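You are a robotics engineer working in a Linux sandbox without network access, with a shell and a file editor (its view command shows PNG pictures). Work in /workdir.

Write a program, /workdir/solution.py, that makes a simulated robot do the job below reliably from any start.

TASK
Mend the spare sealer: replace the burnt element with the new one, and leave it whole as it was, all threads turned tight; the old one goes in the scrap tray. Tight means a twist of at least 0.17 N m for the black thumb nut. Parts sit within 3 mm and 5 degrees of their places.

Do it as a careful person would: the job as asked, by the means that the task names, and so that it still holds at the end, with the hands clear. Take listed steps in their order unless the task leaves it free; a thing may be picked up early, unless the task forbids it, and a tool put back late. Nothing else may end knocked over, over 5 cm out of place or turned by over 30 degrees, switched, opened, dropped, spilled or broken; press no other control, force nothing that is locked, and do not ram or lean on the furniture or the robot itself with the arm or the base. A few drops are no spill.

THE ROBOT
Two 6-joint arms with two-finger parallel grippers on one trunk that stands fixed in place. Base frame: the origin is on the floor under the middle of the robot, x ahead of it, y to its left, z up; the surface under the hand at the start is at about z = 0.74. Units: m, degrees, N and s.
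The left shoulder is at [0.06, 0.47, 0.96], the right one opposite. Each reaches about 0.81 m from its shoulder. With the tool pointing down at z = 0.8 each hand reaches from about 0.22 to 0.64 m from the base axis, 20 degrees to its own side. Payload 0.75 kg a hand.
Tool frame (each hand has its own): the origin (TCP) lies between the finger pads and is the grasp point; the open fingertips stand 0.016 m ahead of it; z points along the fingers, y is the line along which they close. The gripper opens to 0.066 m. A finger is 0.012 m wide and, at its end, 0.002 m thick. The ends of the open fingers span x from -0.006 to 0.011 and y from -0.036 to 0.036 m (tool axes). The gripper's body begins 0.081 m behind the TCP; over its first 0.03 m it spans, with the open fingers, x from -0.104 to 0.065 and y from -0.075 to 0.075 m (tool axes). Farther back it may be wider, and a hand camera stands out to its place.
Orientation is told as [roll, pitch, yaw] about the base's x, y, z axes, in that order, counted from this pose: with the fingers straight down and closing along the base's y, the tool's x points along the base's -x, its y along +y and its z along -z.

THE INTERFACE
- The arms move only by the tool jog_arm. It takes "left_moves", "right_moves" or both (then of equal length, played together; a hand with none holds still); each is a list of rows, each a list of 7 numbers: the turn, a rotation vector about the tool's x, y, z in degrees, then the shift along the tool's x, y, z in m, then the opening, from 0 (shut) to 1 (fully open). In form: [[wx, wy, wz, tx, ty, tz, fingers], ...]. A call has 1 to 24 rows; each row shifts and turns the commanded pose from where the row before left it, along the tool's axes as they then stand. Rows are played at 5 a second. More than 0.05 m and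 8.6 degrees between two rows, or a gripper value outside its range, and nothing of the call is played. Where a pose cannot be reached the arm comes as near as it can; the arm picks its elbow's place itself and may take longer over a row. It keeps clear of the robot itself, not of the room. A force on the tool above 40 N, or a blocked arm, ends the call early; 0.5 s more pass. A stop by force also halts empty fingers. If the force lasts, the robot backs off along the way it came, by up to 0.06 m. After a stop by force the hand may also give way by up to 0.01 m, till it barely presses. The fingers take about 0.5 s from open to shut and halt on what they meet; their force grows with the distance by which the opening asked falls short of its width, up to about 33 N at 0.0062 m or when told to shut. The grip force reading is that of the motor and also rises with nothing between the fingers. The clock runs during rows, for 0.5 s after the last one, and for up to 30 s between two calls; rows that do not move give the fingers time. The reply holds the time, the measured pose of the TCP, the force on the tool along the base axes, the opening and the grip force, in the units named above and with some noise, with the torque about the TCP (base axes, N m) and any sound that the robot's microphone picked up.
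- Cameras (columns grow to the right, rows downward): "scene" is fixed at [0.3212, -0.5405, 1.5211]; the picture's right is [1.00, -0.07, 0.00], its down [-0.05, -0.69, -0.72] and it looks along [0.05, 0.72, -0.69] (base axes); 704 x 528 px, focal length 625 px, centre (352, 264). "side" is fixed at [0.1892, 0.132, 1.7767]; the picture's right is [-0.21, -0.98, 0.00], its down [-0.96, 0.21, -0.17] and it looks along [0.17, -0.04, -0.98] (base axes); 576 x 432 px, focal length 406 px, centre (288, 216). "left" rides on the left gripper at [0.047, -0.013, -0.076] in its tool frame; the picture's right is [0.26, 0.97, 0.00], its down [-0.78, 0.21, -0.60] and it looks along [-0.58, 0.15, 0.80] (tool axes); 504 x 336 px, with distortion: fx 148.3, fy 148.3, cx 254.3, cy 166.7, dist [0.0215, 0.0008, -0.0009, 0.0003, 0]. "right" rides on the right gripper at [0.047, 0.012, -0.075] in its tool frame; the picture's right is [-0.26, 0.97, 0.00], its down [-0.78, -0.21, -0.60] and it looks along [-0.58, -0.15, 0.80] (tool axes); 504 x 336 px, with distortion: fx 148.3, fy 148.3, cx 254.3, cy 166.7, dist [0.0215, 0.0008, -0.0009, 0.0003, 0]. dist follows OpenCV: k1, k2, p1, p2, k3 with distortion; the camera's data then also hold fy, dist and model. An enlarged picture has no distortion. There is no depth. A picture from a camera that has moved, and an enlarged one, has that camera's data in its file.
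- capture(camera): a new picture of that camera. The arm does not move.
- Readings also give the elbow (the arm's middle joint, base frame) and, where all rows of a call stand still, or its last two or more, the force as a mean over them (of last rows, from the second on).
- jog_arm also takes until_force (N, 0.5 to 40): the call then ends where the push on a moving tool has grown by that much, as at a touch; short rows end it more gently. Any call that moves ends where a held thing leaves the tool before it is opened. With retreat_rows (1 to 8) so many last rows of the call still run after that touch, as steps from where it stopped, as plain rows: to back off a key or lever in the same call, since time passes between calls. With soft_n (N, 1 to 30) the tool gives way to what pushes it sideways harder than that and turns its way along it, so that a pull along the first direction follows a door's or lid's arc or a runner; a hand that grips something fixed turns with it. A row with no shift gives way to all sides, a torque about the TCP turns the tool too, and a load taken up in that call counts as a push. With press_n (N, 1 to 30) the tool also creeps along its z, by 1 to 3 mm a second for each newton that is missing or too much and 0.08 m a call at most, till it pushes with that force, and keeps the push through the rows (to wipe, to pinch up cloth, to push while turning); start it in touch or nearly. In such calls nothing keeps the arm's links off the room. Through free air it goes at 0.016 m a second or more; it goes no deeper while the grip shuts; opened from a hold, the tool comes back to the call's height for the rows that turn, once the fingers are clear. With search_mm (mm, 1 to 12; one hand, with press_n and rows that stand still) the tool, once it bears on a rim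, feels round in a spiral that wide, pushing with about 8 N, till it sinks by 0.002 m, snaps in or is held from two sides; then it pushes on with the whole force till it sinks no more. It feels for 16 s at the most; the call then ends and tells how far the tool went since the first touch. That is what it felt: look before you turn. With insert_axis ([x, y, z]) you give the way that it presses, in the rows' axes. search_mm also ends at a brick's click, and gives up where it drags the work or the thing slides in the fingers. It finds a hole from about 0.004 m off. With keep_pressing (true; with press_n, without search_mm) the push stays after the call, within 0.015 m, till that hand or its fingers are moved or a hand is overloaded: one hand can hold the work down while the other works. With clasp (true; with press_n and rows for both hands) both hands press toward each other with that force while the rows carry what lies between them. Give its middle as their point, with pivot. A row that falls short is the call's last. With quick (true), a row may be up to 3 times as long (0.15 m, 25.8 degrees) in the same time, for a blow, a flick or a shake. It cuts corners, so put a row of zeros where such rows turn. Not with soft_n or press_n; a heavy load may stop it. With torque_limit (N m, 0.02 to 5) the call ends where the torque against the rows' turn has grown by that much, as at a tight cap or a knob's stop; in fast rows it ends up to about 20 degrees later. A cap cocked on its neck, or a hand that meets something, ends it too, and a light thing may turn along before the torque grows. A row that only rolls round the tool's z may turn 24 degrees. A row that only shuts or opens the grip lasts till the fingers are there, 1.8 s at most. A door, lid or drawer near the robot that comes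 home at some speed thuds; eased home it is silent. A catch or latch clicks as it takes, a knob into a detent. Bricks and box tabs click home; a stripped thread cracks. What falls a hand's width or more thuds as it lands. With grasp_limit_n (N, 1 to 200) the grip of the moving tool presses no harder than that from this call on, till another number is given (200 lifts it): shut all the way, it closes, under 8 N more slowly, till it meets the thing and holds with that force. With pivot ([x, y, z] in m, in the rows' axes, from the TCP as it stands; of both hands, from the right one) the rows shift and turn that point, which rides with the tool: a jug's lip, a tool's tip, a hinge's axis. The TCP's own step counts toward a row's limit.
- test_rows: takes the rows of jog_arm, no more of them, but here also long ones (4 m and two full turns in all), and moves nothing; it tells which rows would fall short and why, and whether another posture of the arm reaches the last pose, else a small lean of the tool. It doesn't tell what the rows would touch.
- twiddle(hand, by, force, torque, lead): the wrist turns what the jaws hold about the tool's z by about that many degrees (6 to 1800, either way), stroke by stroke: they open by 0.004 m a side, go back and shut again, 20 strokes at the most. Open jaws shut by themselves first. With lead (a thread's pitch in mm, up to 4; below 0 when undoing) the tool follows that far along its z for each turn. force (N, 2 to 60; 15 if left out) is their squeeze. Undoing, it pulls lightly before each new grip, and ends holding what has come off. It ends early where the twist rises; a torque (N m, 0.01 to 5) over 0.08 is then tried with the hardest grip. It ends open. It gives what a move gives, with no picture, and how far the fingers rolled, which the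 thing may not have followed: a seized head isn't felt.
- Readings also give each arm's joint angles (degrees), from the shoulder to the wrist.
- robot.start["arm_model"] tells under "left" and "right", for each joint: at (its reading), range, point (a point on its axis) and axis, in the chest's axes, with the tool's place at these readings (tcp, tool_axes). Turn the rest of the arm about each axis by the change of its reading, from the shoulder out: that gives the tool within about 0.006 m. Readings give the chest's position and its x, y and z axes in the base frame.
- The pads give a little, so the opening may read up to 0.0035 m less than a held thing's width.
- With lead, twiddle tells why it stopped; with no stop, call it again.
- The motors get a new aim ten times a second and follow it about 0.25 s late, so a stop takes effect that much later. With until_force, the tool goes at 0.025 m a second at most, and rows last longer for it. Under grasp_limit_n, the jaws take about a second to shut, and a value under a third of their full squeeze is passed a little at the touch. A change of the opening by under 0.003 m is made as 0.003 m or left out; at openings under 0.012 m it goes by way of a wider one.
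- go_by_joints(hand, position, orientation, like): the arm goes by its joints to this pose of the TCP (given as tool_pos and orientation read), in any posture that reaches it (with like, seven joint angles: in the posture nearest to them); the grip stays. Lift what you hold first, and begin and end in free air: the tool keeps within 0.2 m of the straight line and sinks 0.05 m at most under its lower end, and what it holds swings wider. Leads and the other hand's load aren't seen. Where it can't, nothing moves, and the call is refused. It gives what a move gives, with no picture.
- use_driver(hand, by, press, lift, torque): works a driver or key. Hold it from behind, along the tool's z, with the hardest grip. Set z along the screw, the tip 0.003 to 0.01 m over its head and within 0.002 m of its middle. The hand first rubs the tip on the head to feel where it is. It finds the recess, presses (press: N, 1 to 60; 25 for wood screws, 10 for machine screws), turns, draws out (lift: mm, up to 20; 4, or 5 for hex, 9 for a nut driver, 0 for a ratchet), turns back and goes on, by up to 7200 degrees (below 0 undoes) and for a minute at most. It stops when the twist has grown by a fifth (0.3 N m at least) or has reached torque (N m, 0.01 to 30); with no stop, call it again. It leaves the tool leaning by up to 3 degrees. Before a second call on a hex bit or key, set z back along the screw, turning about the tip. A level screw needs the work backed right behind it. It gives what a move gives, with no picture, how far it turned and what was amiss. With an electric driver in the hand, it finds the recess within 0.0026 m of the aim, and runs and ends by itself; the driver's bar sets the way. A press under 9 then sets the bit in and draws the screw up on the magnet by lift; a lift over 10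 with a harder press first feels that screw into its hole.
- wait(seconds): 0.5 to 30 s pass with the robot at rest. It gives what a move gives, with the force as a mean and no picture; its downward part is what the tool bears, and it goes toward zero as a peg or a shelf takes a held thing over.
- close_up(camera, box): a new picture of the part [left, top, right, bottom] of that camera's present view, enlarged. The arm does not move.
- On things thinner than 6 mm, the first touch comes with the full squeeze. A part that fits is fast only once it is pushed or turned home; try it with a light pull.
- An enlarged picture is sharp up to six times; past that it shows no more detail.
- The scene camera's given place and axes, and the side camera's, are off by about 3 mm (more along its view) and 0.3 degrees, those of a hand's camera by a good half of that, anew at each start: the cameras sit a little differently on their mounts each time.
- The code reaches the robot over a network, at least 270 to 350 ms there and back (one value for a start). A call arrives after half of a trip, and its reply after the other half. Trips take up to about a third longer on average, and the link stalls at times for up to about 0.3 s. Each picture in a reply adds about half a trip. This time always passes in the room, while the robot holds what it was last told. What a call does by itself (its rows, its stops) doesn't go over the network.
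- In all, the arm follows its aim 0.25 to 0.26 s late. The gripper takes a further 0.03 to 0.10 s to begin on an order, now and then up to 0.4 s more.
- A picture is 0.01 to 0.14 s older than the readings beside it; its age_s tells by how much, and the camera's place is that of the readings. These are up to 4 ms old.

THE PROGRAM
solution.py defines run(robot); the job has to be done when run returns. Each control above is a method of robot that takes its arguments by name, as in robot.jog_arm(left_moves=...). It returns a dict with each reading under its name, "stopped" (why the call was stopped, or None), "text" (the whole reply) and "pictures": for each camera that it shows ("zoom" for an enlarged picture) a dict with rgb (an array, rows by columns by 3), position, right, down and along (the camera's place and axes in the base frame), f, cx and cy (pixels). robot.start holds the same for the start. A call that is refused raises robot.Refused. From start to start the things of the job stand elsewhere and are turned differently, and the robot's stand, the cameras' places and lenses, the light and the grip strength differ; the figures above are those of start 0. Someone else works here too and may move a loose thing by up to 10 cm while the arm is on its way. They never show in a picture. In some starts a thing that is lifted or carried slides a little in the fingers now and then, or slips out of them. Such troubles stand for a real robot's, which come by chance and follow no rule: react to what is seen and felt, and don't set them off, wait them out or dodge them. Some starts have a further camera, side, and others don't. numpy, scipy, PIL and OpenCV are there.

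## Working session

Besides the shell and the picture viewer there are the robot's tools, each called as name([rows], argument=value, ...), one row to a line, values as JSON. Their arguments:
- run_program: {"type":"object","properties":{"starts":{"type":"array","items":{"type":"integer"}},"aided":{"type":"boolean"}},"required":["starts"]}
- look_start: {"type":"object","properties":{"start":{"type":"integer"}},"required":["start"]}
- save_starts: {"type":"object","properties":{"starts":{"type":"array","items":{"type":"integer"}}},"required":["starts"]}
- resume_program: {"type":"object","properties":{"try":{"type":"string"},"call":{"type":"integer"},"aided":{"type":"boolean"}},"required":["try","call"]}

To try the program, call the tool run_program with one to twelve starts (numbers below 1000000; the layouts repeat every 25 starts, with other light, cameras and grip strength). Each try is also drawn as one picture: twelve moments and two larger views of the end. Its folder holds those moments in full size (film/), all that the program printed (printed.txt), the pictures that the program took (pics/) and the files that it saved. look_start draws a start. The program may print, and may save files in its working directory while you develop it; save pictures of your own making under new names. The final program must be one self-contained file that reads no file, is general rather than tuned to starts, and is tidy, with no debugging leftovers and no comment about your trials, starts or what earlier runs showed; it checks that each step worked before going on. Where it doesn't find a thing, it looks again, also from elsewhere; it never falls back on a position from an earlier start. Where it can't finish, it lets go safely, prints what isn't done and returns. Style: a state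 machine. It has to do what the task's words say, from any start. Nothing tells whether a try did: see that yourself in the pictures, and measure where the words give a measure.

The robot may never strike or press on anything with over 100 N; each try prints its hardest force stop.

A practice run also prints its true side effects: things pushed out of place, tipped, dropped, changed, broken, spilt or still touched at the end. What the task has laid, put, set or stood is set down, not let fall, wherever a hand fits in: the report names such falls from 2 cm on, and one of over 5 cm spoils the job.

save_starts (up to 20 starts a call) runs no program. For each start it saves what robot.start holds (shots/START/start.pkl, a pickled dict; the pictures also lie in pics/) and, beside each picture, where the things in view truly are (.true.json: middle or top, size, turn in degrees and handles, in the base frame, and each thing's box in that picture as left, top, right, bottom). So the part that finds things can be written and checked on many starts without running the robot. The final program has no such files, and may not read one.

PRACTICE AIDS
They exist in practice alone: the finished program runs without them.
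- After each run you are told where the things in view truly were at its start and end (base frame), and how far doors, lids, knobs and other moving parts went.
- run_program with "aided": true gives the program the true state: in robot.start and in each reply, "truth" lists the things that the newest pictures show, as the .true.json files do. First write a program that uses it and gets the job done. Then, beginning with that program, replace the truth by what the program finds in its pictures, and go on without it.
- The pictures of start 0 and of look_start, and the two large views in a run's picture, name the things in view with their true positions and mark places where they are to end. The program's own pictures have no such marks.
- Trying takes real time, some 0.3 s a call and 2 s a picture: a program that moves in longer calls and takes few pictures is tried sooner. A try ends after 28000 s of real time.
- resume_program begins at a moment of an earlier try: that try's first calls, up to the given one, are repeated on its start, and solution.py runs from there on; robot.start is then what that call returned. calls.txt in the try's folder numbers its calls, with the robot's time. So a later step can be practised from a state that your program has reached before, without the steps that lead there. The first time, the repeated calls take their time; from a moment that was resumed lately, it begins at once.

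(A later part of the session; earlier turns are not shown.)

```bash
cd /workdir; ls; ls src dev runs | head -80; wc -l src/*.py dev/*.py; cat src/a_head.py src/b_vision.py
```

```text
D.pkl
an1.py
an10.py
an11.py
an12.py
an13.py
an14.py
an15.py
an16.py
an17.py
an2.py
an3.py
an4.py
an5.py
an6.py
an6b.py
an8.py
an9.py
dev
lay.py
mont.py
pics
plot.py
res7.pkl
runs
shots
solution.py
src
start0
dev:
ba.py
base.py
cal.py
debug.py
e1.py
e10.py
e11.py
e12.py
e2.py
e3.py
e4.py
e5.py
e6.py
e7.py
e8.py
e9.py
kin.py
off.py
t1.py
t2.py
t3.py
vis.py

runs:
002_start0
003_start0
004_start4
004_start9
005_start4
006_start4
007_start1
007_start11
007_start5
007_start7
008_start0
008_start1
008_start11
008_start5
009_start0
009_start5
010_start0
011_start0
011_start11
011_start4
012_start0
012_start4
013_start0
013_start1
013_start5
014_start0
014_start4
015_start0
015_start4

src:
a_head.py
b_vision.py
c_shapes.py
d_arm.py
e_room.py
   85 src/a_head.py
  191 src/b_vision.py
   76 src/c_shapes.py
  307 src/d_arm.py
  118 src/e_room.py
   47 dev/ba.py
   69 dev/base.py
   56 dev/cal.py
   56 dev/debug.py
   20 dev/e1.py
   68 dev/e10.py
   43 dev/e11.py
   96 dev/e12.py
   19 dev/e2.py
   23 dev/e3.py
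   16 dev/e4.py
   30 dev/e5.py
   19 dev/e6.py
   26 dev/e7.py
   16 dev/e8.py
   34 dev/e9.py
   34 dev/kin.py
   22 dev/off.py
   34 dev/t1.py
    8 dev/t2.py
   14 dev/t3.py
  108 dev/vis.py
 1635 total
"""Mend the spare sealer: nuts off, cover off, change the element, cover on, nuts tight."""
import cv2
import numpy as np
from scipy.spatial.transform import Rotation

MM, DEG = 0.001, np.pi / 180
EX, EY, EZ = np.eye(3)
TABLE = 0.74
HANDS = ("left", "right")


class Trouble(Exception):
    """A step did not work; the state machine decides what to do about it."""


# ---------------------------------------------------------------- rigid motions

def unit(v):
    v = np.asarray(v, float)
    return v / (np.linalg.norm(v, axis=-1, keepdims=True) + 1e-12)


def turn(w):
    return cv2.Rodrigues(np.asarray(w, float))[0]


def frame(R=np.eye(3), p=(0, 0, 0)):
    T = np.eye(4)
    T[:3, :3], T[:3, 3] = R, p
    return T


def shift(x=0.0, y=0.0, z=0.0):
    return frame(p=(x, y, z))


def spin(w, about=(0, 0, 0)):
    R = turn(w)
    return frame(R, about - R @ about)


def twist(x):
    return frame(turn(x[3:]), x[:3])


def untwist(T):
    return np.r_[T[:3, 3], Rotation.from_matrix(T[:3, :3]).as_rotvec()]


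def flat(x, y, yaw, z=TABLE):
    return frame(turn(EZ * yaw), (x, y, z))


def inv(T):
    return frame(T[:3, :3].T, -T[:3, :3].T @ T[:3, 3])


def apply(T, P):
    return np.asarray(P) @ T[:3, :3].T + T[:3, 3]


def heading(T):
    return np.arctan2(T[1, 0], T[0, 0])


def tilt(T):
    return np.arccos(np.clip(T[2, 2], -1, 1))


def gap(A, B):
    return np.linalg.norm(A[:3, 3] - B[:3, 3])


def between(A, B, step, angle):
    """Poses on the straight way from A to B, B included."""
    d = untwist(inv(A) @ B)
    n = int(np.ceil(max(np.linalg.norm(d[:3]) / step, np.linalg.norm(d[3:]) / angle, 1)))
    return [A @ twist(d * (i + 1) / n) for i in range(n)]


def pointing_down(p, yaw, lean=0.0, grip=(0, 0, 0)):
    """Tool pose with its point grip at p, its x toward yaw and the wrist leant toward that side."""
    R = turn(EZ * yaw) @ turn(EY * lean) @ np.diag([1.0, -1, -1])
    return frame(R, p - R @ grip)


# ---------------------------------------------------------------- pictures

LUM, WARM, SAT, GOLD = np.eye(4)
VIVID = LUM + 0.5 * SAT
WHITE, ORANGE, RED, WOOD, BLUE, BLACK = range(6)
HUES = np.array([(0.1, 0.08), (0.85, 0.5), (1.05, 0.06), (0.66, 0.4), (-0.52, -0.2)])


def sample(image, uv):
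    uv = uv.astype(np.float32)
    return cv2.remap(image, uv[..., 0], uv[..., 1], cv2.INTER_LINEAR, borderMode=cv2.BORDER_REPLICATE)


class View:
    """One undistorted picture, with the maps that edges and colours are read from."""

    def __init__(self, pic):
        self.rgb = np.asarray(pic["rgb"])
        self.f, self.c = pic["f"], np.array([pic["cx"], pic["cy"]]) - 0.5
        axes = np.array([pic["right"], pic["down"], pic["along"]]).T
        self.pose = frame(Rotation.from_matrix(axes).as_matrix(), pic["position"])
        self.size = np.array(self.rgb.shape[1::-1])
        self.smooth = cv2.GaussianBlur(self.rgb.astype(np.float32), (0, 0), 0.7)
        r, g, b = cv2.split(np.log(self.smooth + 12))
        self.maps = cv2.merge([(r + g + b) / 3, r - b, np.hypot(r - b, 1.15 * (g - (r + b) / 2)), g - b])
        self.clear = np.ones(self.rgb.shape[:2], np.uint8)

    def pixels(self, P):
        return P[..., :2] / np.maximum(P[..., 2:], MM) * self.f + self.c

    def hide(self, P, margin=2):
        """Leave out what the convex hull of these points (camera frame) covers."""
        hull = cv2.convexHull(np.clip(self.pixels(P), -2e4, 2e4).round().astype(np.int32))
        cv2.fillConvexPoly(self.clear, hull, 0)
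        cv2.polylines(self.clear, [hull], True, 0, 2 * margin)

    def sees(self, uv, margin=2):
        inside = ((uv > margin) & (uv < self.size - 1 - margin)).all(-1)
        i = np.clip(uv, 0, self.size - 1).astype(int)
        return inside & (self.clear[i[..., 1], i[..., 0]] > 0)

    def colours(self, P):
        """For world points (rows by columns): how much each colour shows there, from -1 to 1; 0 if unseen."""
        P = apply(inv(self.pose), P)
        uv = self.pixels(P)
        m = sample(self.maps, uv)
        light = np.clip((m[..., 0] - np.percentile(self.maps[::4, ::4, 0], 85) + 1.0) / 0.3, 0, 1)
        off = np.hypot(m[..., 1, None] - HUES[:, 0], 1.5 * (m[..., 3, None] - HUES[:, 1]))
        score = np.clip((0.45 - off) / 0.2, 0, 1)
        black = score[..., WHITE] * (1 - light)
        score[..., WHITE] *= light
        return np.dstack([(2 * score - 1) * (1 - black)[..., None], 2 * black - 1]) * (self.sees(uv) & (P[..., 2] > 0.02))[..., None]


def spots(xs, ys, z, colour, weight=1.0):
    """Rows of: point, the colour that it has (weight above 0) or has not, weight."""
    return np.array([(x * MM, y * MM, z * MM, colour, weight) for x in xs for y in ys])


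def locate(views, pattern, centre, span, yaws, base=TABLE, step=4 * MM):
    """The level pose near centre at which a colour pattern suits the views best, and its score (1 at most)."""
    pad, n = int(0.21 / step), (np.array(span) / step).astype(int)
    x, y = np.meshgrid(*[centre[k] + step * np.arange(-n[k] - pad, n[k] + pad + 1) for k in (0, 1)], indexing="ij")
    layers, best = {}, (None, -1.0)
    for yaw in yaws:
        T = flat(centre[0], centre[1], yaw, base)
        total, weight = np.zeros(2 * n + 1, np.float32), 0.0
        for k, view in enumerate(views):
            S = pattern(apply(inv(T), view.pose[:3, 3]))
            cells = (S[:, :3] @ T[:2, :3].T / step).round().astype(int) + pad
            for (i, j), (z, colour, w) in zip(cells, S[:, 2:]):
                if (k, z) not in layers:
                    layers[k, z] = view.colours(np.dstack([x, y, 0 * x + base + z])).transpose(2, 0, 1).copy()
                total += w * layers[k, z][int(colour), i:i + total.shape[0], j:j + total.shape[1]]
            weight += np.abs(S[:, 4]).sum()
        total = cv2.GaussianBlur(total, (0, 0), 0.7) / weight
        i, j = np.unravel_index(total.argmax(), total.shape)
        if total[i, j] > best[1]:
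            best = flat(x[i + pad, 0], y[0, j + pad], yaw, base), float(total[i, j])
    return best


def edge(P, tangent, out, rise, weight=1.0):
    """Rows of: point, tangent, outward direction, the map that rises outward, weight."""
    parts = ((tangent, 3), (out, 3), (rise, 4), (weight, 1))
    return np.hstack([P] + [np.broadcast_to(v, (len(P), k)) for v, k in parts])


def line(a, b, out, rise, n, weight=1.0):
    a, b = np.array(a, float) * MM, np.array(b, float) * MM
    return edge(a + ((np.arange(n) + 0.5) / n)[:, None] * (b - a), unit(b - a), out, rise, weight)


def arc(centre, r, rise, n, mid=0.0, half=np.pi, weight=1.0):
    a = mid + half * ((np.arange(n) + 0.5) * 2 / n - 1)
    out = np.c_[np.cos(a), np.sin(a), 0 * a]
    return edge((np.array(centre) + r * out) * MM, np.cross(EZ, out), out, rise, weight)


def outline(box, r, eye, rise, pitch):
    """The silhouette of a box with edges rounded by r (mm), as seen from eye."""
    ends, rows = np.array(box, float) + [[r], [-r]], []
    for k, axis in enumerate(np.eye(3)):
        i, j = (k + 1) % 3, (k + 2) % 3
        for si, sj, s in np.ndindex(2, 2, 2):
            a = ends[0].copy()
            a[i], a[j] = ends[si, i], ends[sj, j]
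            d = (eye / MM - a) * (1 - axis)
            sine = min(1.0, r / np.linalg.norm(d))
            n = (2 * s - 1) * np.cross(axis, unit(d)) * np.sqrt(1 - sine ** 2) + unit(d) * sine
            if n[i] * (si - 0.5) >= 0 and n[j] * (sj - 0.5) >= 0:
                length = ends[1, k] - ends[0, k]
                rows.append(line(a + r * n, a + r * n + axis * length, n, rise, max(2, round(length / pitch))))
    return np.vstack(rows)


def unhidden(rows, eye, boxes):
    """The rows whose points lie behind none of the boxes (mm), as seen from eye."""
    d = rows[:, :3] - eye + 1e-9
    for lo, hi in np.array(boxes) * MM:
        t0, t1 = (lo - eye) / d, (hi - eye) / d
        near, far = np.minimum(t0, t1).max(1), np.maximum(t0, t1).min(1)
        keep = ~((near < far) & (near < 1) & (far > 0))
        rows, d = rows[keep], d[keep]
    return rows


def match(view, T, E, reach, floor=0.09):
    """Seek each model edge within reach pixels along its normal: edges in view, places, normals, found."""
    P = apply(T, E[:, :3])
    uv = view.pixels(P)
    seen = (P[:, 2] > 0.02) & view.sees(uv)
    E, P, uv = E[seen], P[seen], uv[seen]
    if not len(E):
        return E, uv, uv, np.zeros(0, bool)
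    t = unit(view.pixels(P + 1e-4 * E[:, 3:6] @ T[:3, :3].T) - uv)
    n = np.c_[t[:, 1], -t[:, 0]]
    n *= np.sign((n * (view.pixels(P + 1e-4 * E[:, 6:9] @ T[:3, :3].T) - uv)).sum(1) + 1e-12)[:, None]
    s, i = np.arange(-reach - 2, reach + 3), np.arange(len(E))

    def profile(image, centre, s):
        at = centre[:, None] + s[None, :, None] * n[:, None]
        level = sum(sample(image, at + k * t[:, None]) for k in (-2, 0, 2)) / 3
        return (level[:, 2:] - level[:, :-2]) * view.sees(at[:, 1:-1], 0)[..., None]

    slope = (profile(view.maps, uv, s) * E[:, None, 9:13]).sum(-1)
    mid, s = slope[:, 1:-1], s[2:-2]
    peaks = np.where((mid >= slope[:, :-2]) & (mid >= slope[:, 2:]), mid, 0)
    k = (peaks * (1 - 0.5 * (s / reach) ** 2)).argmax(1)
    uv, found = uv + s[k, None] * n, peaks[i, k] > floor
    change = profile(view.smooth, uv, np.arange(-3, 4))
    slope = (change * change[:, 2:3]).sum(-1)
    k = slope[:, 1:-1].argmax(1)
    a, b, c = slope[i, k], slope[i, k + 1], slope[i, k + 2]
    off = k - 1 + np.clip(0.5 * (c - a) / np.maximum(2 * b - a - c, 1e-6), -0.5, 0.5)
    return E, uv + off[:, None] * n, n, found


class Fit:
    """The pose of an edge model in views of one camera place, from a guess T with covariance prior."""

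    def __init__(self, views, T, model, prior, reach=8):
        self.T, self.cov, self.step = T, prior, np.zeros(6)
        weight = np.linalg.inv(prior)
        for wide in [r for r in (20, 13, 8, 5, 3) if r <= reach] + [2, 2]:
            E = model(inv(self.T)[:3, 3])
            found = [(v, max(2, round(wide * np.sqrt(v.f / 200)))) for v in views]
            found = [(v, r) + match(v, self.T, E, r) for v, r in found]
            for _ in range(4):
                A, g, self.hits, self.seen = weight.copy(), weight @ self.step, 0.0, 0.0
                for v, r, e, uv, n, ok in found:
                    self.seen += e[:, 13].sum()
                    e, uv, n = e[ok], uv[ok], n[ok]
                    P = apply(self.T, e[:, :3])
                    miss = ((v.pixels(P) - uv) * n).sum(1)
                    d = v.f / P[:, 2:] * np.c_[n, -(n * P[:, :2]).sum(1) / P[:, 2]] @ self.T[:3, :3]
                    J = np.c_[d, np.cross(e[:, :3], d)]
                    w = e[:, 13] / (1 + (miss / (0.4 * r)) ** 2) ** 2 / (0.4 * r) ** 2
                    A, g = A + J.T @ (J * w[:, None]), g + J.T @ (w * miss)
                    self.hits += e[np.abs(miss) < 1.0, 13].sum()
                self.cov = np.linalg.inv(A)
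                self.T = self.T @ twist(-self.cov @ g)
                self.step = untwist(inv(T) @ self.T)
        self.share = self.hits / max(self.seen, 1.0)


def spread(x, y, z, roll, pitch, yaw):
    """A pose covariance from standard deviations in mm and degrees."""
    return np.diag(np.array([x * MM, y * MM, z * MM, roll * DEG, pitch * DEG, yaw * DEG]) ** 2)
```

```bash
cd /workdir; cat src/c_shapes.py src/d_arm.py
```

```text
# ---------------------------------------------------------------- shapes, in mm
# The sealer's frame lies on the table midway between the studs, x toward its free end, y away from the robot.

STUD_X = 100
BODY = ((-175, -36.3, 4.5), (125, 36.3, 47.5))
CHEEKS = ((-176, -26, 48), (-142, 26, 113))
LABELS = ((-35, 65, 12.5, 38.4), (-145, -115, 14.4, 36.2))
NUT_SEAT, NUT_HEIGHT = 67, 14
OPENING = 66
NUT_GRIP = np.array([3.5, 0, 11]) * MM


def sealer_pattern(eye):
    along = range(-130, 121, 25)
    ring = np.vstack([spots(along, (-46, 46), 0, WHITE, -1), spots((135,), (-24, -8, 8, 24), 0, WHITE, -2),
                      spots(along, (-52, 52), 47, WHITE, -0.5), spots((140,), (-24, -8, 8, 24), 47, WHITE, -1)])
    d = eye - ring[:, :3]
    rear = ring[:, :3] - d * (ring[:, 2:3] / d[:, 2:3])
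    ring = ring[(np.abs(rear[:, 1]) > 42 * MM) | (rear[:, 0] > 131 * MM)]
    top = np.vstack([spots(along, (-29, 29), 47, WHITE), spots((119,), (-24, 24), 47, WHITE, 3)])
    return np.vstack([unhidden(ring, eye, [BODY]), unhidden(top, eye, [((-112, -10, 48), (112, 10, 67))])])


def whole_sealer_pattern(eye):
    return np.vstack([sealer_pattern(eye), spots(range(-75, 76, 25), (-5, 5), 66.5, ORANGE),
                      spots((-107, -93, 93, 107), (-4, 4), 81, BLACK)])


def sealer_edges(eye):
    E = [outline(BODY, 4.5, eye, SAT, 5)]
    y = BODY[0][1]
    if eye[1] < (y - 10) * MM:
        for x0, x1, z0, z1 in LABELS:
            E += [line((x0, y, z0), (x1, y, z0), -EZ, LUM, 8), line((x0, y, z1), (x1, y, z1), EZ, LUM, 8),
                  line((x0, y, z0), (x0, y, z1), -EX, LUM, 5), line((x1, y, z0), (x1, y, z1), EX, LUM, 5)]
    nuts = [((s * STUD_X - 12, -12, 67), (s * STUD_X + 12, 12, 86)) for s in (-1, 1)]
    return unhidden(np.vstack(E), eye, [CHEEKS, ((-300, -18, 100), (-140, 18, 360)), ((-110, -10, 48), (110, 10, 67))] + nuts)


def nut_edges(eye):
    """The nut's frame lies in the middle of its underside."""
    away = np.arctan2(-eye[1], -eye[0])
    half = np.pi - np.arccos(min(1.0, 11.4 * MM / np.hypot(*eye[:2])))
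    return np.vstack([arc((0, 0, NUT_HEIGHT), 3.96, -GOLD, 16), arc((0, 0, NUT_HEIGHT), 11.35, LUM, 16, away, half, 0.5)])


def placed(model, T):
    """An edge model, put at the pose T of another frame."""
    def edges(eye):
        E = model(apply(inv(T), eye)).copy()
        E[:, :9] = (E[:, :9].reshape(-1, 3) @ T[:3, :3].T).reshape(-1, 9)
        E[:, :3] += T[:3, 3]
        return E
    return edges


def finger_edges(width):
    """The outline of the fingers' ends, in the tool frame."""
    E = []
    for s in (-1, 1):
        y = s * (width / 2 - 0.1)
        a, b, c = np.array([(8.9, y + s * 1.7, 15.5), (8.9, y, 15.5), (-1.1, y, 15.4)])
        front, rear = np.array([(0.161, s * 0.543, -1), (-0.369, s * 0.104, -1)])
        E += [line(a + front, a + 16 * front, EX, VIVID, 12), line(b - EX, c + EX, EZ, VIVID, 10),
              line(c + rear, c + 16 * rear, -EX, VIVID, 12)]
    return np.vstack(E)


def finger_corners(width, side):
    """Corners of one finger's hull, in the tool frame."""
    P = np.array([(8.9, 0, 15.5), (8.9, 1.8, 15.5), (-1.1, 0, 15.5), (-1.1, 1.8, 15.5), (13, 17, -12), (20, 26, -38),
                  (25, 26, -48), (23, 6, -52), (-23, 6.5, -44), (-26, 9, -52), (-26, 24, -52), (24, 26, -68),
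                  (20, 9, -68), (-20, 10, -68), (-20, 24, -68)], float)
    return (P + (0, width / 2, 0)) * (MM, side * MM, MM)


# ---------------------------------------------------------------- the arms

def read_pose(position, angles):
    return frame(Rotation.from_euler("xyz", angles, degrees=True).as_matrix() * (-1, 1, -1), position)


class Chain:
    """The six joints of one arm; angles in radians."""

    SAG = np.array([0, 1.54, 1.42, 5.0, 3.5, 0]) * DEG
    PLAY = np.array([0.23, 0.12, 0.19, 0.11, 0.11, 0.29]) * DEG
    DRAG = np.array([0, 0.79, 0.68, 0, 0, 0]) * DEG

    def __init__(self, start, hand):
        model = start["arm_model"][hand]
        self.used = [i for i, a in enumerate(model["axis"]) if np.linalg.norm(a) > 0.5]
        chest = frame(np.array(start["chest axes"]).T, start["chest position"])
        self.at = np.array(model["at"])[self.used] * DEG
        self.range = np.array(model["range"])[self.used] * DEG
        self.points = apply(chest, np.array(model["point"])[self.used])
        self.axes = unit(np.array(model["axis"])[self.used] @ chest[:3, :3].T)
        self.tool = chest @ frame(Rotation.from_matrix(np.array(model["tool_axes"]).T).as_matrix(), model["tcp"])
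        self.shoulder = self.points[1]

    def links(self, q):
        T, axes, points = np.eye(4), [], []
        for axis, point, angle in zip(self.axes, self.points, q - self.at):
            axes.append(T[:3, :3] @ axis)
            points.append(apply(T, point))
            T = T @ spin(axis * angle, point)
        return T @ self.tool, np.array(axes), np.array(points)

    def pose(self, q):
        return self.links(q)[0]

    def trail(self, q):
        """By how much each joint sags under gravity, and the play that friction gives it to either side."""
        T, axes, points = self.links(q)
        masses = ((0.5, 1, (points[1] + points[2]) / 2), (0.7, 3, (points[2] + points[4]) / 2), (1.0, 5, apply(T, -0.11 * EZ)))
        load = sum(m * np.cross(axes, at - points)[:, 2] * (np.arange(6) <= last) for m, last, at in masses)
        return self.SAG * load, self.PLAY + self.DRAG * np.abs(load)

    def solve(self, goal, q):
        """Joint angles near q for this pose, and whether they reach it."""
        for _ in range(30):
            T, axes, points = self.links(q)
            miss = np.r_[goal[:3, 3] - T[:3, 3], cv2.Rodrigues(goal[:3, :3] @ T[:3, :3].T)[0].ravel()]
            if np.abs(miss).max() < 2e-5:
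                return q, True
            J = np.vstack([np.cross(axes, T[:3, 3] - points).T, axes.T])
            d = np.linalg.solve(J.T @ J + 1e-6 * np.eye(6), J.T @ miss)
            q = q + d * min(1.0, 0.6 / np.abs(d).max())
        return q, False

    def posture(self, goal):
        """Joint angles for this pose with the elbow up and room to spare at every joint, or None."""
        wrist = apply(goal, -0.2 * EZ) - self.shoulder
        if np.linalg.norm(wrist) > 0.6:
            return None
        toward = np.arctan2(wrist[1], wrist[0])
        roll = (heading(goal) - toward) % (2 * np.pi) - np.pi
        up = np.sign(self.axes[0, 2])
        q, solved = self.solve(goal, np.array([up * toward, 0.5, 1.2, 0, 1.3, -up * roll]))
        roomy = (np.abs(q - self.range.mean(1)) < np.ptp(self.range, axis=1) / 2 - 5 * DEG).all()
        return q if solved and roomy and q[2] > 28 * DEG and q[4] > 12 * DEG else None


class Arm:
    """One arm. Poses are true ones: the readings corrected by what the hand's camera has shown.

    Friction lets each joint trail its command, so the command is led by that play in the joint's direction.
    """

    def __init__(self, link, hand):
        self.link, self.hand, self.side = link, hand, 1 if hand == "left" else -1
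        self.chain = Chain(link.state, hand)
        self.error = np.zeros(12)
        self.told_mount = inv(self.chain.tool) @ View(link.robot.start["pictures"][hand]).pose
        self.mount = self.told_mount
        self.opening, self.load = self.width, None
        self.bias = np.zeros(6)
        self.anchor()

    def anchor(self):
        """Rows are relative, so give the arm one absolute command: to stay where it is."""
        self.aim, self.way = self.joints, np.zeros(6)
        T = self.order()
        position = T[:3, 3].round(4)
        angles = Rotation.from_matrix(T[:3, :3] * (-1, 1, -1)).as_euler("xyz", degrees=True).round(1)
        self.link.call("go_by_joints", hand=self.hand, position=position.tolist(), orientation=angles.tolist(),
                       like=self.reading("joint angles").tolist())
        self.command = read_pose(position, angles)

    def order(self):
        """The command that holds the joints at their aim."""
        sag, play = self.chain.trail(self.aim)
        T = self.chain.pose(self.aim + sag + self.way * play)
        return frame(turn(self.bias[3:]) @ T[:3, :3], T[:3, 3] + self.bias[:3])

    def reading(self, name):
        return np.array(self.link.state[f"{self.hand}_{name}"])

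    @property
    def width(self):
        return float(self.reading("grip_width")) / MM

    @property
    def joints(self):
        T = read_pose(self.reading("tool_pos"), self.reading("orientation"))
        return self.chain.solve(T, self.reading("joint angles")[self.chain.used] * DEG)[0]

    def pose_at(self, q, error=None):
        error = self.error if error is None else error
        return self.chain.pose(q + error[:6]) @ twist(error[6:])

    @property
    def pose(self):
        return self.pose_at(self.joints)

    def posture(self, T):
        q = self.chain.posture(T @ inv(twist(self.error[6:])))
        return None if q is None else q - self.error[:6]

    def joints_for(self, poses):
        path, q = [], self.aim + self.error[:6]
        for T in poses:
            q, solved = self.chain.solve(T @ inv(twist(self.error[6:])), q)
            if not solved:
                raise Trouble(f"the {self.hand} hand cannot reach there")
            path.append(q - self.error[:6])
        return path

    def row(self, q, opening):
        self.way = np.clip(self.way + 8 * (q - self.aim) / self.chain.trail(q)[1], -1, 1)
        self.aim, self.opening = q, opening
        d = untwist(inv(self.command) @ self.order())
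        w, t = (d[3:] / DEG).round(2), d[:3].round(4)
        self.command = self.command @ twist(np.r_[t, w * DEG])
        return [*w.tolist(), *t.tolist(), float(np.clip(opening / OPENING, 0, 1))]

    def play_rows(self, steps, **options):
        """Play (joints, opening in mm) steps; returns why the robot stopped early, if it did."""
        for i in range(0, len(steps), 24):
            rows = [self.row(q, opening) for q, opening in steps[i:i + 24]]
            reply = self.link.call("jog_arm", **{self.hand + "_moves": rows}, **options)
            if reply["stopped"] or "out of reach" in reply["text"]:
                self.anchor()
                return reply["stopped"] or "out of reach"
        return None

    def sweep(self, postures, pace=30):
        """Joint angles that run evenly through these postures, pace mm a row at the most."""
        path = []
        for a, b in zip(postures, postures[1:]):
            poses = [self.chain.pose(a + (b - a) * s) for s in np.linspace(0, 1, 5)]
            d = np.array([untwist(inv(A) @ B) for A, B in zip(poses, poses[1:])])
            n = int(4 * max(np.linalg.norm(d[:, :3], axis=1).max() / (pace * MM), np.linalg.norm(d[:, 3:], axis=1).max() / (6.5 * DEG))) + 1
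            path += [a + (b - a) * (i + 1) / n for i in range(n)]
        return path

    def learn(self):
        """After a move through free air: go on from where the joints are, and put what they missed by down to bias."""
        q = self.joints
        T, axes, points = self.chain.links(q)
        short, play = self.aim - q, self.chain.trail(q)[1]
        way = np.where(np.abs(self.way) == 1, self.way, np.clip(self.way + short / play, -1, 1))
        rest = short - (way - self.way) * play
        self.bias += 0.2 * np.r_[rest @ np.cross(axes, T[:3, 3] - points), rest @ axes]
        self.aim, self.way = q, way

    def follow(self, path, opening=None, hold=1, free=True):
        opening = self.opening if opening is None else opening
        stopped = self.play_rows([(q, opening) for q in path + path[-1:] * hold])
        if stopped:
            raise Trouble(f"the {self.hand} hand was stopped: {stopped}")
        if free:
            self.learn()

    def move(self, *goals, pace=10, **how):
        """Straight lines through the goals, pace mm a row."""
        poses = [self.pose_at(self.aim)]
        for T in goals:
            poses += between(poses[-1], T, pace * MM, 6.5 * DEG)
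        self.follow(self.joints_for(poses[1:]), **how)

    def grip(self, opening, force=200):
        self.play_rows([(self.aim, opening)] * 2, grasp_limit_n=force)

    def settle(self, T, points=((0, 0, 0.012),), within=1.0, tries=5):
        """Correct until these points of the tool lie within so many mm of where T puts them (height counts half)."""
        for n in range(tries + 1):
            miss = np.linalg.norm((apply(self.pose, points) - apply(T, points)) * (1, 1, 0.5), axis=1).max() / MM
            if miss < within * (1 + 0.15 * n) or n == tries:
                return miss
            self.move(T, pace=5)

    def look(self, *details):
        """The hand camera's whole view, then one for each (world point, magnification)."""
        boxes = [np.array([0.0, 0, 504, 336])]
        views = [self.view(boxes[0])]
        for point, power in details:
            size = boxes[0][2:] / power
            corner = np.clip(views[0].pixels(apply(inv(views[0].pose), point)) - size / 2, 0, boxes[0][2:] - size)
            views.append(self.view(np.r_[corner, corner + size]))
        return views

    def view(self, box):
        view = self.link.picture(self.hand, box)
        view.joints = self.chain.solve(view.pose @ inv(self.told_mount), self.joints)[0]
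        view.pose = self.pose_at(view.joints) @ self.mount
        for side in (-1, 1):
            view.hide(apply(inv(self.mount), finger_corners(self.width, side)))
        return view

    def fit_mount(self):
        """Find the camera's true place on the hand from the outline of the fingertips."""
        T, cov = inv(self.told_mount), spread(2.5, 2.5, 2.5, 0.02, 0.02, 0.02)
        for opening in (20, OPENING):
            self.grip(opening)
            self.link.call("wait", seconds=0.5)
            view = self.link.picture(self.hand, (189, 110, 315, 194))
            fit = Fit([view], T, lambda eye: finger_edges(self.width), cov, reach=13)
            if fit.share < 0.6:
                return False
            T, cov = fit.T, fit.cov
        self.mount = inv(T)
        return True


class Link:
    """The robot and its latest readings."""

    def __init__(self, robot):
        self.robot, self.state = robot, dict(robot.start)
        self.fixed = {name: pic["rgb"].shape[1::-1] for name, pic in robot.start["pictures"].items() if name not in HANDS}

    def call(self, control, **arguments):
        try:
            reply = getattr(self.robot, control)(**arguments)
        except self.robot.Refused as why:
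            raise Trouble(f"{control} was refused: {why}")
        self.state.update(reply)
        return reply

    def picture(self, camera, box):
        return View(self.call("close_up", camera=camera, box=[float(v) for v in box])["pictures"]["zoom"])


class Bearings:
    """A Kalman filter on both arms' errors (joint offsets, and a drifting rest at the tool) and the sealer's place."""

    DRIFT = np.diag(spread(1.2, 1.2, 1.2, 0.3, 0.3, 0.3))
    LOOSE = np.array([15 * MM, 15 * MM, 4 * DEG]) ** 2

    def __init__(self, arms):
        self.arms, self.seen_at = arms, {}
        self.x = np.zeros(27)
        self.P = np.diag(np.r_[np.tile(np.r_[np.full(6, (2.5 * DEG) ** 2), self.DRIFT], 2), self.LOOSE])

    @property
    def sealer(self):
        return flat(*self.x[24:])

    def move_sealer(self, T):
        self.x[24:] = T[0, 3], T[1, 3], heading(T)
        self.P[24:], self.P[:, 24:] = 0, 0
        self.P[24:, 24:] = np.diag(self.LOOSE)

    def expect(self, arm, q, x):
        """The sealer's pose in the camera, and how it changes with the state."""
        k = 12 * self.arms.index(arm)
        def pose(x):
            return inv(arm.pose_at(q, x[k:k + 12]) @ arm.mount) @ flat(*x[24:])
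        T, H = pose(x), np.zeros((6, 27))
        for i in [*range(k, k + 12), 24, 25, 26]:
            H[:, i] = untwist(inv(T) @ pose(x + 1e-4 * np.eye(27)[i])) / 1e-4
        return T, H

    def sight(self, arm, views, model, guess=None):
        """Fit the sealer in these views of a hand's camera and learn from it; False if it is not there."""
        q, k = views[0].joints, 12 * self.arms.index(arm)
        keep = np.ones(27)
        keep[k + 6:k + 12] = 0.95 * np.exp(-np.linalg.norm(q - self.seen_at.get(arm.hand, q)) / (40 * DEG))
        x, P = self.x * keep, self.P * np.outer(keep, keep)
        P[k + 6:k + 12, k + 6:k + 12] += np.diag(self.DRIFT * (1 - keep[k + 6] ** 2))
        P[24:, 24:] += np.diag([0.3 * MM, 0.3 * MM, 0.1 * DEG]) ** 2
        T, H = self.expect(arm, q, x)
        prior = 4 * H @ P @ H.T + spread(2, 2, 1, 0.3, 0.3, 0.5)
        if guess is None:
            fit = Fit(views, T, model, prior)
        else:
            fit = Fit(views, inv(views[0].pose) @ guess, model, prior, reach=13)
        if fit.share < 0.55 or fit.hits < 30:
            return False
        best = x
        for _ in range(3):
            T, H = self.expect(arm, q, best)
            gain = P @ H.T @ np.linalg.inv(H @ P @ H.T + 2 * fit.cov + spread(0.1, 0.1, 0.1, 0.05, 0.03, 0.03))
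            best = x + gain @ (untwist(inv(T) @ fit.T) + H @ (best - x))
        self.x, self.P, self.seen_at[arm.hand] = best, P - gain @ H @ P, q
        for i, each in enumerate(self.arms):
            each.error = best[12 * i:12 * i + 12]
        for view in views:
            view.pose = arm.pose_at(q) @ arm.mount
        return True
```

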